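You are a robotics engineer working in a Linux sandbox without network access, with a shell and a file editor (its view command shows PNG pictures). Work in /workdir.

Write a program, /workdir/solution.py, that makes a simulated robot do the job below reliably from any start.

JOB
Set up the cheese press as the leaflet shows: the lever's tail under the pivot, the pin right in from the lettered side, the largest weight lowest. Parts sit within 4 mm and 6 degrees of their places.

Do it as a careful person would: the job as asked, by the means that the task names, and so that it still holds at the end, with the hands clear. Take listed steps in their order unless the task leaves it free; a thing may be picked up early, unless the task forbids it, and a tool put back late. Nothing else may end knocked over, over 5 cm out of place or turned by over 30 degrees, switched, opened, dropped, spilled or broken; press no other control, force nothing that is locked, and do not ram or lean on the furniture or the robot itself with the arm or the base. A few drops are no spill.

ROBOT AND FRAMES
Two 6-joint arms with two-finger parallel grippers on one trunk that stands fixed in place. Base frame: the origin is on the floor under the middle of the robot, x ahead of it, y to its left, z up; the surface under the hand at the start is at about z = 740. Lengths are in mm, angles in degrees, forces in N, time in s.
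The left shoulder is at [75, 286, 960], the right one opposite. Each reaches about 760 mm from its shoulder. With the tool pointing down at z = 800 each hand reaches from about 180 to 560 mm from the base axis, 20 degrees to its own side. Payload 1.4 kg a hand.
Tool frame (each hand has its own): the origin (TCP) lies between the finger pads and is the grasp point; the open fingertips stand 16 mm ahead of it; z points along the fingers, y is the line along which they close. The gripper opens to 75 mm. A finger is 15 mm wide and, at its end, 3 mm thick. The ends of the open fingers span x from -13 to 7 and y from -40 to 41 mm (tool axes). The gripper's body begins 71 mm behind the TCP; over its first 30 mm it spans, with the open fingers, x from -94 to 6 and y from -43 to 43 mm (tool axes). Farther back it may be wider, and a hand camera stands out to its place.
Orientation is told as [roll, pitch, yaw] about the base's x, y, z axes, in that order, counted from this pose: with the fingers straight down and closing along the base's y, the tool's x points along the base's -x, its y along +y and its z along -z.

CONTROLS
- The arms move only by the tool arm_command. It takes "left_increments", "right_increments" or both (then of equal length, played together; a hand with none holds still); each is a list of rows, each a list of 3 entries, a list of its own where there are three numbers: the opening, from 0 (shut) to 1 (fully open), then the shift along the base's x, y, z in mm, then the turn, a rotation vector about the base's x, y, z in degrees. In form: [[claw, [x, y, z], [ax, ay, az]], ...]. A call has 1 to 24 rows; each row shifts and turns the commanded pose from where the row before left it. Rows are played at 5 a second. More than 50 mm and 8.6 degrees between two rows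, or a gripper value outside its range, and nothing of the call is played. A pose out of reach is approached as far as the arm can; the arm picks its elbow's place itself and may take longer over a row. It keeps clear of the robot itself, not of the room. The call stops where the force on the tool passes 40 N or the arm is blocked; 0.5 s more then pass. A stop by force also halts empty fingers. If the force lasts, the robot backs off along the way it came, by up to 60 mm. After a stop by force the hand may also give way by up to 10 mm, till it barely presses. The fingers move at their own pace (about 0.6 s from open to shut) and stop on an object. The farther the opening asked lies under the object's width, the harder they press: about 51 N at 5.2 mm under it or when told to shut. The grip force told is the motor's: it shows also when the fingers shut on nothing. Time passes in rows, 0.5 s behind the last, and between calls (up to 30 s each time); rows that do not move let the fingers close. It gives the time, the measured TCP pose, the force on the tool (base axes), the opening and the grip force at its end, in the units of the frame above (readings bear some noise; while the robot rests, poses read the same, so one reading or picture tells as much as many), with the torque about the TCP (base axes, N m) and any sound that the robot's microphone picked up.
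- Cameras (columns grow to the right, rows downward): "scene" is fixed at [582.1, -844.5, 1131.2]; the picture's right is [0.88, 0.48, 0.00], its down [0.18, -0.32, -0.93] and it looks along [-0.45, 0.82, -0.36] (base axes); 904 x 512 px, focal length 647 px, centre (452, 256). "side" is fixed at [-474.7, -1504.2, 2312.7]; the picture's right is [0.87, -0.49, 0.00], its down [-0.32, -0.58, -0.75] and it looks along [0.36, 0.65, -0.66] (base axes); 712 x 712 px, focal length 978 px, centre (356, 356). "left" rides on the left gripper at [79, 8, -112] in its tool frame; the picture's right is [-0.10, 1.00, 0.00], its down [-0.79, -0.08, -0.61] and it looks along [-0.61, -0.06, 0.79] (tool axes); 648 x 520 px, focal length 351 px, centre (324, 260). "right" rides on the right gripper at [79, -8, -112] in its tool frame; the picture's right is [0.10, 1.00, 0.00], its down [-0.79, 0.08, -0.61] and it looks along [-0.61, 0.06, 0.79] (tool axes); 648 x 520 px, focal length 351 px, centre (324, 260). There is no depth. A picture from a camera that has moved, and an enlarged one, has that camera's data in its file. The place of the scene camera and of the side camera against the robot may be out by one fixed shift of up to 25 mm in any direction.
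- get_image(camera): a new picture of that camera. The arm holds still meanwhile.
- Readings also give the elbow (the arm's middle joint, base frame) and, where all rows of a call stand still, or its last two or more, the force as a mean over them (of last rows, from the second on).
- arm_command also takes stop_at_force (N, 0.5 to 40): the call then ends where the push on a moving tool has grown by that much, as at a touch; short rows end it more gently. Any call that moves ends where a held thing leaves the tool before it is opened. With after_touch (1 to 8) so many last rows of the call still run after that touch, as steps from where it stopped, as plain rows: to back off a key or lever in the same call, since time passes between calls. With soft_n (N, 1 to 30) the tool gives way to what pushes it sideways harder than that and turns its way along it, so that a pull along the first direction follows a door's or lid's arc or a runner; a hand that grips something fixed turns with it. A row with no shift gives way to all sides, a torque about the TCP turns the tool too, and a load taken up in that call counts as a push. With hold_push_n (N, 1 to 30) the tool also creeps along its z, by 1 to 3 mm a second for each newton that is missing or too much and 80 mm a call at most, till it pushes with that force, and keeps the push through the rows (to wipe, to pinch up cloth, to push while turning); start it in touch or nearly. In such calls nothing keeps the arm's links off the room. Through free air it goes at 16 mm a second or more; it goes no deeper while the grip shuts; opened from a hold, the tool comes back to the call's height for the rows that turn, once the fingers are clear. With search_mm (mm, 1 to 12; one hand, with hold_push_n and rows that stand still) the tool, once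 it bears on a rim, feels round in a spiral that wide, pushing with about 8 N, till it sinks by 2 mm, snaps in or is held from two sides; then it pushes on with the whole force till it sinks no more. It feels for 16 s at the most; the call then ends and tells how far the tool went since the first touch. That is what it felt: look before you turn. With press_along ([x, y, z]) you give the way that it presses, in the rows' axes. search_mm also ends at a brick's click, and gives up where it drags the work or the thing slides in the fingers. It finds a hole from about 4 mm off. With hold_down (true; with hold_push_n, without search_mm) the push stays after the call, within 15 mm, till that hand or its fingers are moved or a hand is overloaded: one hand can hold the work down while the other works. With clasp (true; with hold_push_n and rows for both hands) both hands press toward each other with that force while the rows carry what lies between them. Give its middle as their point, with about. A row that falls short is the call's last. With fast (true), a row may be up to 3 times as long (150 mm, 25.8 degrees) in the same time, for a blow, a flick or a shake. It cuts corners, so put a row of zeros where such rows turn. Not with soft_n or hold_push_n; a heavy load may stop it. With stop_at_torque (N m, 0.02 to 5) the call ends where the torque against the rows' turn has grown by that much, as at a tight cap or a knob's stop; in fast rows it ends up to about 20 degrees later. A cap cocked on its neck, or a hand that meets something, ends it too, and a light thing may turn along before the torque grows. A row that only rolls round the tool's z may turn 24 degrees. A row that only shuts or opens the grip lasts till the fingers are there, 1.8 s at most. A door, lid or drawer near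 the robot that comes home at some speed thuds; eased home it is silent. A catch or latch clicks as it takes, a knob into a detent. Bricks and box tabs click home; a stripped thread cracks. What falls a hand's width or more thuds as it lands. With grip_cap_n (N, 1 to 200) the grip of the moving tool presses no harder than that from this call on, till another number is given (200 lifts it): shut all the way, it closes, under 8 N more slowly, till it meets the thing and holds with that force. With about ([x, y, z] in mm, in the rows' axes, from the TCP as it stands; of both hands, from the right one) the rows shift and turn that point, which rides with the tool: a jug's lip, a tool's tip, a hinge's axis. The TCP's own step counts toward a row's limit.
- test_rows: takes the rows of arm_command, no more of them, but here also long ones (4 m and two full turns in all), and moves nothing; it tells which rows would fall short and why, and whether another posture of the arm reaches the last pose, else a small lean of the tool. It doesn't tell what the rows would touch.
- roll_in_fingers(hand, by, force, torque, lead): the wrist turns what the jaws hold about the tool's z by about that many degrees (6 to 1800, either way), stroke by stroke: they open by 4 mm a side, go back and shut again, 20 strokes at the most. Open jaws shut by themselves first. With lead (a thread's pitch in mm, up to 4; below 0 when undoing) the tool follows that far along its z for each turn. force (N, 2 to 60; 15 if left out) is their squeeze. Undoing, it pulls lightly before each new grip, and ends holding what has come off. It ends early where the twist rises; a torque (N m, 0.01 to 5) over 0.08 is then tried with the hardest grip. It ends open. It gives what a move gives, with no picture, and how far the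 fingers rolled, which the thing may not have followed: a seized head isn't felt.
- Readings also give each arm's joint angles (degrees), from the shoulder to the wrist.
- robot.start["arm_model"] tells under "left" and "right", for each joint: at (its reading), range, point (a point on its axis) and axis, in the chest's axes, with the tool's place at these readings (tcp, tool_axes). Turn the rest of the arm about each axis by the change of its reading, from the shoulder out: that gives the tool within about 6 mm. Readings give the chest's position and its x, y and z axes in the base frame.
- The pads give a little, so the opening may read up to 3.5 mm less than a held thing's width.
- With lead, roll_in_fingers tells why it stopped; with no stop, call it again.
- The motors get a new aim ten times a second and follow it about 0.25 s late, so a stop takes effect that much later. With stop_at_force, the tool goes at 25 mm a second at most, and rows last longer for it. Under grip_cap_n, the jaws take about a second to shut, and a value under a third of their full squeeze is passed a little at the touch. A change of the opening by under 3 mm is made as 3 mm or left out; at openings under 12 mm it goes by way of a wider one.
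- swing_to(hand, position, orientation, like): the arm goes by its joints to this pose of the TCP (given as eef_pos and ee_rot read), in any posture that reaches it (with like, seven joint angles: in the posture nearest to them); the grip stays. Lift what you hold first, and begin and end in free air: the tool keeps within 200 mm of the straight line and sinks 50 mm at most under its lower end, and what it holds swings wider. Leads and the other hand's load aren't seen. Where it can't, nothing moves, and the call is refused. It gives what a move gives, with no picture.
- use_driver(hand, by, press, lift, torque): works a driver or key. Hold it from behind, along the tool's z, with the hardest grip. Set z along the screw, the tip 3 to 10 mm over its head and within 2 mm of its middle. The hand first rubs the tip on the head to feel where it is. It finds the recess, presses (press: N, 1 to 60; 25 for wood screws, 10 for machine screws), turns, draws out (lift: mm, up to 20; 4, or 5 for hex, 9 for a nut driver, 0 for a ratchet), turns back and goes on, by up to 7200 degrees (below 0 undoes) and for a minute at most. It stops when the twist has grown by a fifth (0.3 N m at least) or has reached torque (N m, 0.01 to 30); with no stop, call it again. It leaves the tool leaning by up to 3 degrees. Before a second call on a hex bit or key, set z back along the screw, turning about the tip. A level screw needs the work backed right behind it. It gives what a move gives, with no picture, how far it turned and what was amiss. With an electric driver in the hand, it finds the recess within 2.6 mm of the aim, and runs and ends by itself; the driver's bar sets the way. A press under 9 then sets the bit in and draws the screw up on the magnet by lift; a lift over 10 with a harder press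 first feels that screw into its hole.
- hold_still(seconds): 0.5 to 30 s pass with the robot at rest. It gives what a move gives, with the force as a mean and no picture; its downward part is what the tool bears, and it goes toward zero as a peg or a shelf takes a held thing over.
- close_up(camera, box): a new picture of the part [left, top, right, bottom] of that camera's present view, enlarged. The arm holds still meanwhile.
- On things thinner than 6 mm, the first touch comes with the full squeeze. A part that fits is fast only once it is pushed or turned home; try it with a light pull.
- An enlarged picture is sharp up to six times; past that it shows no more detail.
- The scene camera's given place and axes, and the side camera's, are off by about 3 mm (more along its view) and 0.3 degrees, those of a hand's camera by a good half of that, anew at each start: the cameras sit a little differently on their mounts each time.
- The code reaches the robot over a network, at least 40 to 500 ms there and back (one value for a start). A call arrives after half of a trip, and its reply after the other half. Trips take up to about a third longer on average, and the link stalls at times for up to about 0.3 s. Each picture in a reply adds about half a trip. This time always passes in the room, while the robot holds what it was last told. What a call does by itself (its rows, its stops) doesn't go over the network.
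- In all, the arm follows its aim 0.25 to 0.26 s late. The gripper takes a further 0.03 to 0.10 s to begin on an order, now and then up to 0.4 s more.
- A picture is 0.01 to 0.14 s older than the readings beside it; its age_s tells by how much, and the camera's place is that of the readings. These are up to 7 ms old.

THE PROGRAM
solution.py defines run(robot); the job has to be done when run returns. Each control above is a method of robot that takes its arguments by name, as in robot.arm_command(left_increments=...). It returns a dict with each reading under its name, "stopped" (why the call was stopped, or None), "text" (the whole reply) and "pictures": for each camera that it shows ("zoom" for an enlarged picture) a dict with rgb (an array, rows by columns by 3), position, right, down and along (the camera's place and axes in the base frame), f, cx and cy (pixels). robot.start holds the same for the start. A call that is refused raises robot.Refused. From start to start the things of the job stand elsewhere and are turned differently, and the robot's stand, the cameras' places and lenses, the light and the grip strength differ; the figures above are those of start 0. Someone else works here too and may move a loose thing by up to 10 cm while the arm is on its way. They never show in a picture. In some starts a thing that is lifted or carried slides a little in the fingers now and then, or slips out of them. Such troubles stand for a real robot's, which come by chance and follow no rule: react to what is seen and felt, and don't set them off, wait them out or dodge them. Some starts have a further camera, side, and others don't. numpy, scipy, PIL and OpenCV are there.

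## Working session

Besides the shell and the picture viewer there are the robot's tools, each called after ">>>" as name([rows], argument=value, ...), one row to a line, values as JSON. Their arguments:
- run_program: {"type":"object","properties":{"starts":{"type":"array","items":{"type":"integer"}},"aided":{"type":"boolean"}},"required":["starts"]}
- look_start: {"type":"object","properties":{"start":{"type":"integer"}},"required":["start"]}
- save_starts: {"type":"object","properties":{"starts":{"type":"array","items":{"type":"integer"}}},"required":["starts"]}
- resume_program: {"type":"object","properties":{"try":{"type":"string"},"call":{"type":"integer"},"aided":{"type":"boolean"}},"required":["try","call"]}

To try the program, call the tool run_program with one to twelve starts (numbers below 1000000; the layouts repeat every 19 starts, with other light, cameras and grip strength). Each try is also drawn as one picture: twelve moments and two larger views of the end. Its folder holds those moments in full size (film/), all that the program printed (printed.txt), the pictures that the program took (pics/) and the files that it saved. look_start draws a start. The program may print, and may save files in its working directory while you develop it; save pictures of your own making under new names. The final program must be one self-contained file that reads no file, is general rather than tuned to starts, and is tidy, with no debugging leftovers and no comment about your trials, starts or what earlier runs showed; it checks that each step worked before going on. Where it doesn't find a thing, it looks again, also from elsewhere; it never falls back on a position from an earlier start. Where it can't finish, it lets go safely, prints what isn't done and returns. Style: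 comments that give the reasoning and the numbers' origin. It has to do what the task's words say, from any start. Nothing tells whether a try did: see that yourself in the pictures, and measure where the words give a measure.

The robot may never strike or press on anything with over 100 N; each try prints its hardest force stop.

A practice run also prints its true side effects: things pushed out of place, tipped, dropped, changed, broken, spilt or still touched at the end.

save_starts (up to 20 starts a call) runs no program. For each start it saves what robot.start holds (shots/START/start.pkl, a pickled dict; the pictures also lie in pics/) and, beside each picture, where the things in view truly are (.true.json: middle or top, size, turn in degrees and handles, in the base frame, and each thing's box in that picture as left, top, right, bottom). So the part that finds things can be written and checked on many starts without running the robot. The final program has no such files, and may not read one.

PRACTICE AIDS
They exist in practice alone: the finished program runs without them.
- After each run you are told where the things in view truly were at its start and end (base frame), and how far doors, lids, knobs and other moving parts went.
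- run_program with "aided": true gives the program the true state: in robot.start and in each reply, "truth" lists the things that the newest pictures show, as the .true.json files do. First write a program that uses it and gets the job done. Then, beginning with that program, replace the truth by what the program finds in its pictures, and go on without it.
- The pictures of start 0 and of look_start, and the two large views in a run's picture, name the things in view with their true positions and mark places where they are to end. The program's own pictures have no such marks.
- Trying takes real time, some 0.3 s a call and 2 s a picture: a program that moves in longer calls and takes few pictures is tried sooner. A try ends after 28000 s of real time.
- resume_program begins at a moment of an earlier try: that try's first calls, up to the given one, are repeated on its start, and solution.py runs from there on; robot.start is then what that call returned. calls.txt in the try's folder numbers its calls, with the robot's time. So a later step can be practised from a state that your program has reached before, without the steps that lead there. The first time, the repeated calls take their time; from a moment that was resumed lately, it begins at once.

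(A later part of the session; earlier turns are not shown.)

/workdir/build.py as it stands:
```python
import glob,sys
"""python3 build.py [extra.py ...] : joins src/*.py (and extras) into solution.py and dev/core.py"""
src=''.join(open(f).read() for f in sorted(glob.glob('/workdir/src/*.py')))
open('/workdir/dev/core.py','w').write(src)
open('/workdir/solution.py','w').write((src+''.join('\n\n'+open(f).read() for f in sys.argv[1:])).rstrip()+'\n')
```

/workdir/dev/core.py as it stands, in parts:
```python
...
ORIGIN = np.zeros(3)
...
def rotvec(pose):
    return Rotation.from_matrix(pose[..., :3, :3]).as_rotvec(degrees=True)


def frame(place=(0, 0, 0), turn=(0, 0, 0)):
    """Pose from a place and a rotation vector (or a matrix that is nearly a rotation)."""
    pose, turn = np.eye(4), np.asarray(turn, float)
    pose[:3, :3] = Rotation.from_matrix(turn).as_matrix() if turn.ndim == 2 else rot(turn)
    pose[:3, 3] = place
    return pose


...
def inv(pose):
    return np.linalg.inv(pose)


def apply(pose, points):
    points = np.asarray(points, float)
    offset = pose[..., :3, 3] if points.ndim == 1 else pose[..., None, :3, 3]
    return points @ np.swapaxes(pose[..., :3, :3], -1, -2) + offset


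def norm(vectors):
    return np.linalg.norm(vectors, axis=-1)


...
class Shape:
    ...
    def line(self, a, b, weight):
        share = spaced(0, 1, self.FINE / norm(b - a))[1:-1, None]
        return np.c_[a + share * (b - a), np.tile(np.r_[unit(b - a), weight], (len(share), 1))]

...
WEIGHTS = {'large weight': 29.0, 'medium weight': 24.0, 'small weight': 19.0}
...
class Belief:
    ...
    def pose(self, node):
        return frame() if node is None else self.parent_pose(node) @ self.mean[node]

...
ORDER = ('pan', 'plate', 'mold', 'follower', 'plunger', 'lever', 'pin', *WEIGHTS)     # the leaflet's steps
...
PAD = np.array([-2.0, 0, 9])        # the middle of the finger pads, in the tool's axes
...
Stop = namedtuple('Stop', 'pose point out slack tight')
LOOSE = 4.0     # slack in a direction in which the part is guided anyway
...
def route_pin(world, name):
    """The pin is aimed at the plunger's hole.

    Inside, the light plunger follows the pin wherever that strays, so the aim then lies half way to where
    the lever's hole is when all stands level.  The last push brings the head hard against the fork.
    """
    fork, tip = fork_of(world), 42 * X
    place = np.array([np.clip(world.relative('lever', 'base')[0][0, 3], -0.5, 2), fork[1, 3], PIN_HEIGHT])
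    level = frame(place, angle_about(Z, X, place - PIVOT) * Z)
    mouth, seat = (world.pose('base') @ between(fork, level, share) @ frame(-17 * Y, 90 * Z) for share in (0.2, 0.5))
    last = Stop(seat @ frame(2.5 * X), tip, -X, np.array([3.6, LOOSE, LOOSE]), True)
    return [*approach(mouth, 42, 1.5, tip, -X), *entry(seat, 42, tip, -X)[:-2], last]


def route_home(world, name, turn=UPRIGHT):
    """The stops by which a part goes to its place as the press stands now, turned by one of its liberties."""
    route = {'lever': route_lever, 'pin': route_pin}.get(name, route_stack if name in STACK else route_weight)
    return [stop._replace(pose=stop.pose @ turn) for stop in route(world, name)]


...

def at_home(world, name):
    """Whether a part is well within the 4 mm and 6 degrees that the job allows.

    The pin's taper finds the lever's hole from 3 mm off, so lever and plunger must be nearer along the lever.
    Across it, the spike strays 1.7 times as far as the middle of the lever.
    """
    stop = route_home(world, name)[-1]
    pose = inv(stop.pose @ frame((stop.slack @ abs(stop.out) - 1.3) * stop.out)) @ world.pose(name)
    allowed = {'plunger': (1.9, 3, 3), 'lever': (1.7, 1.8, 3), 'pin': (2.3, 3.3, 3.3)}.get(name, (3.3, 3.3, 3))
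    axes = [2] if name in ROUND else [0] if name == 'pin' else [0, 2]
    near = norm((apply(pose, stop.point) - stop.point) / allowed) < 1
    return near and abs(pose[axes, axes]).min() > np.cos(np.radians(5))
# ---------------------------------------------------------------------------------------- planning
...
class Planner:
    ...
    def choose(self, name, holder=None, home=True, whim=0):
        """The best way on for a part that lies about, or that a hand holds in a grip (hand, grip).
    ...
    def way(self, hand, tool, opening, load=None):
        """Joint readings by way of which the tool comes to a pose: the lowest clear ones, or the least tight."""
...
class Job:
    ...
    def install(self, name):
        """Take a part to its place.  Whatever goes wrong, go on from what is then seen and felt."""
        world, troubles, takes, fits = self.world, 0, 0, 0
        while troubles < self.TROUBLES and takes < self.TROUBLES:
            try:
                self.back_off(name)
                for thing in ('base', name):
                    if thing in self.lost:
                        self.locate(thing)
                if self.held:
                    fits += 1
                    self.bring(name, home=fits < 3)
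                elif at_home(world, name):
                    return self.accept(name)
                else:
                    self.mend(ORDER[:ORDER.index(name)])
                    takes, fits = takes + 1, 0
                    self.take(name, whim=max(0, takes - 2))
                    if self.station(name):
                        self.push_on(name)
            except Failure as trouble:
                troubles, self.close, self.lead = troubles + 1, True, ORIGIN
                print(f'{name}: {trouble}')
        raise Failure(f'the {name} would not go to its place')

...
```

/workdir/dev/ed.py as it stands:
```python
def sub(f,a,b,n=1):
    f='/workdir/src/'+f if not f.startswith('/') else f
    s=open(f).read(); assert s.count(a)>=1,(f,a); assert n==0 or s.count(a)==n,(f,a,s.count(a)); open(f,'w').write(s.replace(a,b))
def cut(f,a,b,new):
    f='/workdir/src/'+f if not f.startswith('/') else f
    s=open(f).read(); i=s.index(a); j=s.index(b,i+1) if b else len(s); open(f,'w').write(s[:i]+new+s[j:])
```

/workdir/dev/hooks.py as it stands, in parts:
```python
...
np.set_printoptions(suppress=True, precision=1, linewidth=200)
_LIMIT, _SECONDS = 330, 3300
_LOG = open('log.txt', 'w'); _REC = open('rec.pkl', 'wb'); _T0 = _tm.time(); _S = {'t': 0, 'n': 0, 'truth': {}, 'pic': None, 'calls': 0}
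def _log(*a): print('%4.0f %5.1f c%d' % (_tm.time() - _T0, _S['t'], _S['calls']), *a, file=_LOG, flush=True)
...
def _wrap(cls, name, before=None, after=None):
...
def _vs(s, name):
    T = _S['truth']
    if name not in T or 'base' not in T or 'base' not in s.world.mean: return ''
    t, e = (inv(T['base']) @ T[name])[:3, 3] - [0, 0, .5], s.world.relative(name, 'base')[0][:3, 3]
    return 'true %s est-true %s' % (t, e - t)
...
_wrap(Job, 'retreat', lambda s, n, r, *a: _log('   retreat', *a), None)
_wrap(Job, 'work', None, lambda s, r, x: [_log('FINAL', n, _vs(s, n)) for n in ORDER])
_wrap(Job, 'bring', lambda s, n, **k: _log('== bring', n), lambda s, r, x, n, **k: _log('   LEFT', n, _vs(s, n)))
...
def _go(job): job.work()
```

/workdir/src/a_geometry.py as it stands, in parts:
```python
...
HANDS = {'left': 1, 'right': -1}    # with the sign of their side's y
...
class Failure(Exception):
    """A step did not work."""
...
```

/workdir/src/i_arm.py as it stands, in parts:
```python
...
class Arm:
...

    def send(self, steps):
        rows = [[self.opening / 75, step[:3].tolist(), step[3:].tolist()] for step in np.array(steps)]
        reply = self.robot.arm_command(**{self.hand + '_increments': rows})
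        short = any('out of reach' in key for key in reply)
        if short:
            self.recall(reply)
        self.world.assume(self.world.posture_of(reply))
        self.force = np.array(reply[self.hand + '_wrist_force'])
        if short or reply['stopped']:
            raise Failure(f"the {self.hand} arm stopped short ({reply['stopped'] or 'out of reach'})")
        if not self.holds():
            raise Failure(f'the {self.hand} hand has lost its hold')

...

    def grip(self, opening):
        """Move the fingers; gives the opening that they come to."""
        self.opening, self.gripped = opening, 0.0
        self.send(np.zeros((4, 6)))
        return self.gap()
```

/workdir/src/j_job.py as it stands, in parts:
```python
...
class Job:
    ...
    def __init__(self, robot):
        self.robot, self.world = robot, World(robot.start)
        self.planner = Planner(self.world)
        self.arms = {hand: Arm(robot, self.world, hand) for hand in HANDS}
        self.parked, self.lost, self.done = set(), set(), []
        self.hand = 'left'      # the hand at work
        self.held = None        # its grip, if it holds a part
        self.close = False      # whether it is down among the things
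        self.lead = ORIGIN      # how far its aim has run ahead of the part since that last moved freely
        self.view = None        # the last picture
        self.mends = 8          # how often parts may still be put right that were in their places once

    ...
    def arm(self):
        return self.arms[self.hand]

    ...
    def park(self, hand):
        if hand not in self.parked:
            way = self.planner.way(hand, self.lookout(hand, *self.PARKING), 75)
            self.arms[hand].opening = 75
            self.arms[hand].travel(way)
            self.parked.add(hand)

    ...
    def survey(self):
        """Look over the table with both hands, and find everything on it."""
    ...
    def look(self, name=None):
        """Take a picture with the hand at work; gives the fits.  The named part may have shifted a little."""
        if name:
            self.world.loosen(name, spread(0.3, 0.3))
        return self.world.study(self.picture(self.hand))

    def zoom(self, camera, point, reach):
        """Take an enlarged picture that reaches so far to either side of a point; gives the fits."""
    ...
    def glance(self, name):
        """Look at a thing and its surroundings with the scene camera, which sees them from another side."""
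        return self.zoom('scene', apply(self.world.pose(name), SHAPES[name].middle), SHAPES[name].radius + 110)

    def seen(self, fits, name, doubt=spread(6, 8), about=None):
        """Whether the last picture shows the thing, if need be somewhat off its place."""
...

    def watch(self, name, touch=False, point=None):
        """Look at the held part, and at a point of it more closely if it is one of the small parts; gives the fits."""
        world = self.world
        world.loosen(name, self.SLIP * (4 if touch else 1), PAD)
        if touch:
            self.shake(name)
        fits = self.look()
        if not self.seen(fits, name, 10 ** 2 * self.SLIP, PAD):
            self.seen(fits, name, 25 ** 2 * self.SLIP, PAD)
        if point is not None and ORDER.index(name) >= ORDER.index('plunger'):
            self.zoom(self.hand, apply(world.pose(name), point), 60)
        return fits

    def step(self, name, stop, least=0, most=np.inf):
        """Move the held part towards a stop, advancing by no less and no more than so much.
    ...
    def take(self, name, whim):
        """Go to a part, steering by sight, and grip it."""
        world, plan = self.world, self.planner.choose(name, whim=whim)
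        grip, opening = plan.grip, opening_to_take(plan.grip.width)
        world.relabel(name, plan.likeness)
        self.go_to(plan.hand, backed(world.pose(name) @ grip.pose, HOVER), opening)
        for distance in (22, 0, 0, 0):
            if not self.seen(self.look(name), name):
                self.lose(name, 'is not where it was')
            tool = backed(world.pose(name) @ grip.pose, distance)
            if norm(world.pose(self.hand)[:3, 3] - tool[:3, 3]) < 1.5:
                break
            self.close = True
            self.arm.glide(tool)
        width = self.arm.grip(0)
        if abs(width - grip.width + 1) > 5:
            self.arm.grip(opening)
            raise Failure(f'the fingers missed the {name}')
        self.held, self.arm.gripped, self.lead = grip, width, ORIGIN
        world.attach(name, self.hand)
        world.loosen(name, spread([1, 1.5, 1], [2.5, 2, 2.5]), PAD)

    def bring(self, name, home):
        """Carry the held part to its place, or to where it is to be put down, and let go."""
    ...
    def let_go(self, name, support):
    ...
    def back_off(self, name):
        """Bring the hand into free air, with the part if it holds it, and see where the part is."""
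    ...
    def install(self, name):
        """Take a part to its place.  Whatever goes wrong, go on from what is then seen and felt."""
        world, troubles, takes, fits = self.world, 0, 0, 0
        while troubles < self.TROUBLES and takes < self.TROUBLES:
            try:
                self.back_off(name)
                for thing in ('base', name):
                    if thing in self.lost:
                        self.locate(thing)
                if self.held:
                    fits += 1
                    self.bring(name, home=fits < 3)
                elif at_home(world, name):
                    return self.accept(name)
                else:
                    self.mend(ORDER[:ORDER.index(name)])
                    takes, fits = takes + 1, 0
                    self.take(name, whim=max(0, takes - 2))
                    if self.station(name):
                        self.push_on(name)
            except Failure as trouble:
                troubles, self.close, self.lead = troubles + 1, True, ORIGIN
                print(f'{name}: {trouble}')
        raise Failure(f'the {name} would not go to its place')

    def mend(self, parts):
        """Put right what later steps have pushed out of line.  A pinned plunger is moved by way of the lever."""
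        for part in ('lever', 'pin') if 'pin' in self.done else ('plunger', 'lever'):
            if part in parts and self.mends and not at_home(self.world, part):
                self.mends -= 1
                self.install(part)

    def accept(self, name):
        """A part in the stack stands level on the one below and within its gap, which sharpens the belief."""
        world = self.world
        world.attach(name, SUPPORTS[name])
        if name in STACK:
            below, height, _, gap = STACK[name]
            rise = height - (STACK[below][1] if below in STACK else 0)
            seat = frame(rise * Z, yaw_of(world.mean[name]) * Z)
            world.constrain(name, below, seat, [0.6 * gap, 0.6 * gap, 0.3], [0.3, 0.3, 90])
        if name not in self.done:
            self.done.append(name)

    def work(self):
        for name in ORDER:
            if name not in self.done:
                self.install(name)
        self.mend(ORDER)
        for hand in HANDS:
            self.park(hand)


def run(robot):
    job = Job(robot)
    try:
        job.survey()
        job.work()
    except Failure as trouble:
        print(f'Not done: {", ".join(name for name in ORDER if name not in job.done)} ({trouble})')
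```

```bash
cd /workdir/dev; cat > /tmp/e1.py <<'E'
from ed import *
sub('g_press','''    last = Stop(seat @ frame(2.5 * X), tip, -X, np.array([3.6, LOOSE, LOOSE]), True)''','''    last = Stop(seat @ frame(X), tip, -X, np.array([2.6, LOOSE, LOOSE]), True)''')
sub('g_press','''the lever's hole is when all stands level.  The last push brings the head hard against the fork.''','''the lever's hole is when all stands level.  The head only just meets the fork, which would give way.''')
sub('g_press','''def at_home(world, name):
    """Whether a part is well within the 4 mm and 6 degrees that the job allows.
''','''def fault(world, name):
    """How far a part is from its place; under 1, it is well within the 4 mm and 6 degrees that the job allows.
''')
sub('g_press','''    near = norm((apply(pose, stop.point) - stop.point) / allowed) < 1
    return near and abs(pose[axes, axes]).min() > np.cos(np.radians(5))''','''    turn = np.degrees(np.arccos(min(1, *abs(pose[axes, axes]))))
    return max(norm((apply(pose, stop.point) - stop.point) / allowed), turn / 4.5)''')
sub('j_job','''        fits = self.look()
        if not self.seen(fits, name, 10 ** 2 * self.SLIP, PAD):
            self.seen(fits, name, 25 ** 2 * self.SLIP, PAD)
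        if point is not None and ORDER.index(name) >= ORDER.index('plunger'):
            self.zoom(self.hand, apply(world.pose(name), point), 60)
        return fits
''','''        whole = fits = self.look()
        if name == 'pin':   # of which the whole picture shows too little
            fits = self.zoom(self.hand, apply(world.pose(name), point), 60)
        if not self.seen(fits, name, 10 ** 2 * self.SLIP, PAD):
            self.seen(fits, name, 25 ** 2 * self.SLIP, PAD)
        if self.close and name in ('plunger', 'lever', *WEIGHTS):
            self.zoom(self.hand, apply(world.pose(name), point), 60)
        return whole
''')
sub('j_job','def watch(self, name, touch=False, point=None):','def watch(self, name, touch=False, point=ORIGIN):')
sub('j_job','''                elif at_home(world, name):''','''                elif fault(world, name) < 0.9 + 0.1 * max(takes, 1):''')
cut('j_job','    def mend(self, parts):','    def accept(self, name):','''    def mend(self, parts):
        """Put right what later steps have pushed out of line.

        A pinned plunger is moved by way of the lever, which comes last because pushing the pin may swing it.
        Once they are joined, the parts need only be as true as the job asks.
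        """
        pinned = 'pin' in self.done
        for part in ('pin', 'lever') if pinned else ('plunger', 'lever'):
            if part in parts and self.mends and fault(self.world, part) > (1.3 if pinned else 1.1):
                self.mends -= 1
                self.install(part)

''')
E
python3 /tmp/e1.py 2>&1 || PYTHONPATH=. python3 /tmp/e1.py; cat >> hooks.py <<'E'
_fault = fault
def fault(world, name):
    r = _fault(world, name)
    if 0.8 < r < 8:
        stop = route_home(world, name)[-1]; pose = inv(stop.pose @ frame((stop.slack @ abs(stop.out) - 1.3) * stop.out)) @ world.pose(name)
        _log('   fault', name, '%.2f' % r, apply(pose, stop.point) - stop.point, rotvec(pose))
    return r
E
cd ..; grep -n "at_home" src/*.py dev/hooks.py; python3 build.py dev/hooks.py; grep -n "def mend" -A14 src/j_job.py
```

```text
Traceback (most recent call last):
  File "/tmp/e1.py", line 1, in <module>
    from ed import *
ModuleNotFoundError: No module named 'ed'
src/g_press.py:184:def at_home(world, name):
src/j_job.py:383:                elif at_home(world, name):
src/j_job.py:399:            if part in parts and self.mends and not at_home(self.world, part):
396:    def mend(self, parts):
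397-        """Put right what later steps have pushed out of line.  A pinned plunger is moved by way of the lever."""
398-        for part in ('lever', 'pin') if 'pin' in self.done else ('plunger', 'lever'):
399-            if part in parts and self.mends and not at_home(self.world, part):
400-                self.mends -= 1
401-                self.install(part)
402-
403-    def accept(self, name):
404-        """A part in the stack stands level on the one below and within its gap, which sharpens the belief."""
405-        world = self.world
406-        world.attach(name, SUPPORTS[name])
407-        if name in STACK:
408-            below, height, _, gap = STACK[name]
409-            rise = height - (STACK[below][1] if below in STACK else 0)
410-            seat = frame(rise * Z, yaw_of(world.mean[name]) * Z)Traceback (most recent call last):
  File "/tmp/e1.py", line 2, in <module>
    sub('g_press','''    last = Stop(seat @ frame(2.5 * X), tip, -X, np.array([3.6, LOOSE, LOOSE]), True)''','''    last = Stop(seat @ frame(X), tip, -X, np.array([2.6, LOOSE, LOOSE]), True)''')
    ~~~^^^^^^^^^^^^^^^^^^^^^^^^^^^^^^^^^^^^^^^^^^^^^^^^^^^^^^^^^^^^^^^^^^^^^^^^^^^^^^^^^^^^^^^^^^^^^^^^^^^^^^^^^^^^^^^^^^^^^^^^^^^^^^^^^^^^^^^^^^^^^^^^^^^^^^^^^^^^^^^^^^^^^^^^^^^^^^^^^^^^^^^^^^^
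  File "/workdir/dev/ed.py", line 3, in sub
    s=open(f).read(); assert s.count(a)>=1,(f,a); assert n==0 or s.count(a)==n,(f,a,s.count(a)); open(f,'w').write(s.replace(a,b))
      ~~~~^^^
FileNotFoundError: [Errno 2] No such file or directory: '/workdir/src/g_press'
```

```bash
cd /workdir/dev; cat ed.py; sed -i "s/'g_press'/'g_press.py'/; s/'j_job'/'j_job.py'/" /tmp/e1.py; PYTHONPATH=. python3 /tmp/e1.py; cd ..; grep -n "at_home" src/*.py dev/hooks.py; python3 build.py dev/hooks.py; grep -n "def mend" -A14 src/j_job.py; tail -8 dev/hooks.py
```

```text
def sub(f,a,b,n=1):
    f='/workdir/src/'+f if not f.startswith('/') else f
    s=open(f).read(); assert s.count(a)>=1,(f,a); assert n==0 or s.count(a)==n,(f,a,s.count(a)); open(f,'w').write(s.replace(a,b))
def cut(f,a,b,new):
    f='/workdir/src/'+f if not f.startswith('/') else f
    s=open(f).read(); i=s.index(a); j=s.index(b,i+1) if b else len(s); open(f,'w').write(s[:i]+new+s[j:])
398:    def mend(self, parts):
399-        """Put right what later steps have pushed out of line.
400-
401-        A pinned plunger is moved by way of the lever, which comes last because pushing the pin may swing it.
402-        Once they are joined, the parts need only be as true as the job asks.
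403-        """
404-        pinned = 'pin' in self.done
405-        for part in ('pin', 'lever') if pinned else ('plunger', 'lever'):
406-            if part in parts and self.mends and fault(self.world, part) > (1.3 if pinned else 1.1):
407-                self.mends -= 1
408-                self.install(part)
409-
410-    def accept(self, name):
411-        """A part in the stack stands level on the one below and within its gap, which sharpens the belief."""
412-        world = self.world
def _go(job): job.work()
_fault = fault
def fault(world, name):
    r = _fault(world, name)
    if 0.8 < r < 8:
        stop = route_home(world, name)[-1]; pose = inv(stop.pose @ frame((stop.slack @ abs(stop.out) - 1.3) * stop.out)) @ world.pose(name)
        _log('   fault', name, '%.2f' % r, apply(pose, stop.point) - stop.point, rotvec(pose))
    return r
```

```bash
cd /workdir/dev; cat > /tmp/e2.py <<'E'
from ed import *
cut('j_job.py','    def work(self):',None,'''    def work(self):
        for name in ORDER:
            if name not in self.done:
                self.install(name)
        self.mend(ORDER)

    def withdraw(self):
        """Put down a part that is still held, if need be on what lies under it, and bring the hands clear."""
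        for attempt in range(4):
            try:
                if self.held and attempt > 1:
                    self.arm.lower()
                    self.let_go(self.part, None)
                self.back_off(self.part)
                if self.held:
                    self.bring(self.part, home=False)
                    self.back_off(self.part)
                for hand in HANDS:
                    self.park(hand)
                return
            except Failure as trouble:
                print(f'Clearing the hands: {trouble}')

    def undone(self):
        """The parts that a last look does not find in their places."""
        if self.done:
            self.glance('mold' if 'mold' in self.done else 'base')
        return [name for name in ORDER if name not in self.done or name in self.lost or fault(self.world, name) > 1.4]


def run(robot):
    job = Job(robot)
    try:
        job.survey()
        job.work()
    except Failure as trouble:
        print(f'Giving up: {trouble}')
    job.withdraw()
    undone = job.undone()
    print(f'Not done: {", ".join(undone)}' if undone else 'The cheese press is set up.')
''')
sub('j_job.py','''        self.held = None        # its grip, if it holds a part
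''','''        self.part = None        # the part that it is busy with
        self.held = None        # its grip, if it holds the part
''')
sub('j_job.py','''        while troubles < self.TROUBLES and takes < self.TROUBLES:
            try:
                self.back_off(name)''','''        while troubles < self.TROUBLES and takes < self.TROUBLES:
            try:
                self.back_off(self.part)''')
sub('j_job.py','''        world, plan = self.world, self.planner.choose(name, whim=whim)
''','''        world, plan, self.part = self.world, self.planner.choose(name, whim=whim), name
''')
sub('i_arm.py','''    def send(self, steps):
        rows = [[self.opening / 75, step[:3].tolist(), step[3:].tolist()] for step in np.array(steps)]
        reply = self.robot.arm_command(**{self.hand + '_increments': rows})
''','''    def send(self, steps, **options):
        rows = [[self.opening / 75, step[:3].tolist(), step[3:].tolist()] for step in np.array(steps)]
        try:
            reply = self.robot.arm_command(**{self.hand + '_increments': rows}, **options)
        except self.robot.Refused as refusal:
            raise Failure(f'the {self.hand} arm refuses to move ({refusal})')
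''')
sub('i_arm.py','''    def grip(self, opening):''','''    def lower(self):
        """Go straight down until what is held touches something."""
        with suppress(Failure):
            self.send([np.r_[-15 * Z, ORIGIN]] * 24, stop_at_force=10)

    def grip(self, opening):''')
E
PYTHONPATH=. python3 /tmp/e2.py; sed -n 1,40p ../src/a_geometry.py
```

```text
"""Set up the lever cheese press in the order of its leaflet.

Every thing has a solid model.  One Kalman filter holds the poses of the things and the errors of
both arms, and corrects them from the edges in each picture.  Grips and ways are searched with the
arm's kinematics and the same models.  Lengths are in mm, angles in degrees; a pose is a 4 x 4 matrix.
"""
import copy
from collections import namedtuple
from functools import cached_property, lru_cache, partial

import cv2
import numpy as np
from scipy.linalg import block_diag
from scipy.spatial import ConvexHull
from scipy.spatial.transform import Rotation

X, Y, Z = np.eye(3)
ORIGIN = np.zeros(3)
HANDS = {'left': 1, 'right': -1}    # with the sign of their side's y
TABLE = 740.0                       # height of the table top, from the task
DOWN = np.diag([-1.0, 1.0, -1.0])   # tool axes at roll = pitch = yaw = 0, from the task


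class Failure(Exception):
    """A step did not work."""


# ---------------------------------------------------------------------------------------- geometry

def rot(vector):
    return Rotation.from_rotvec(vector, degrees=True).as_matrix()


def rotvec(pose):
    return Rotation.from_matrix(pose[..., :3, :3]).as_rotvec(degrees=True)


def frame(place=(0, 0, 0), turn=(0, 0, 0)):
    """Pose from a place and a rotation vector (or a matrix that is nearly a rotation)."""
    pose, turn = np.eye(4), np.asarray(turn, float)
```

```bash
cd /workdir/dev; cat > /tmp/e3.py <<'E'
from ed import *
sub('a_geometry.py','from collections import namedtuple\n','from collections import namedtuple\nfrom contextlib import suppress\n')
sub('j_job.py','''        world, plan, self.part = self.world, self.planner.choose(name, whim=whim), name
''','''        world, self.part = self.world, name
        plan = self.planner.choose(name, whim=whim)
''')
sub('j_job.py','''        world, troubles, takes, fits = self.world, 0, 0, 0
''','''        world, self.part, troubles, takes, fits = self.world, name, 0, 0, 0
''')
sub('j_job.py','''                    self.bring(name, home=fits < 3)''','''                    self.bring(self.part, home=fits < 3)''')
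sub('j_job.py','''            if part in parts and self.mends and fault(self.world, part) > (1.3 if pinned else 1.1):''','''            if part in parts and self.mends and (part in self.lost or fault(self.world, part) > (1.3 if pinned else 1.1)):''')
sub('/workdir/dev/hooks.py','_LIMIT, _SECONDS = 330, 3300','_LIMIT, _SECONDS = 300, 5000')
sub('/workdir/dev/hooks.py',"def _go(job): job.work()","def _go(job): job.work(); job.withdraw(); print(job.undone())")
sub('/workdir/dev/hooks.py',"_wrap(Job, 'work', None, lambda s, r, x: [_log('FINAL', n, _vs(s, n)) for n in ORDER])","_wrap(Job, 'undone', None, lambda s, r, x: [_log('FINAL', n, _vs(s, n)) for n in s.done] + [_log('UNDONE', r)])")
E
PYTHONPATH=. python3 /tmp/e3.py; cd ..; python3 build.py dev/hooks.py; python3 -m pyflakes dev/core.py 2>&1 | head; df -h /workdir | tail -1; du -sh runs
```

```text
python3.13: No module named pyflakes
/dev/vda        252G  7.5G   74G  10% /
5.1G	runs
```

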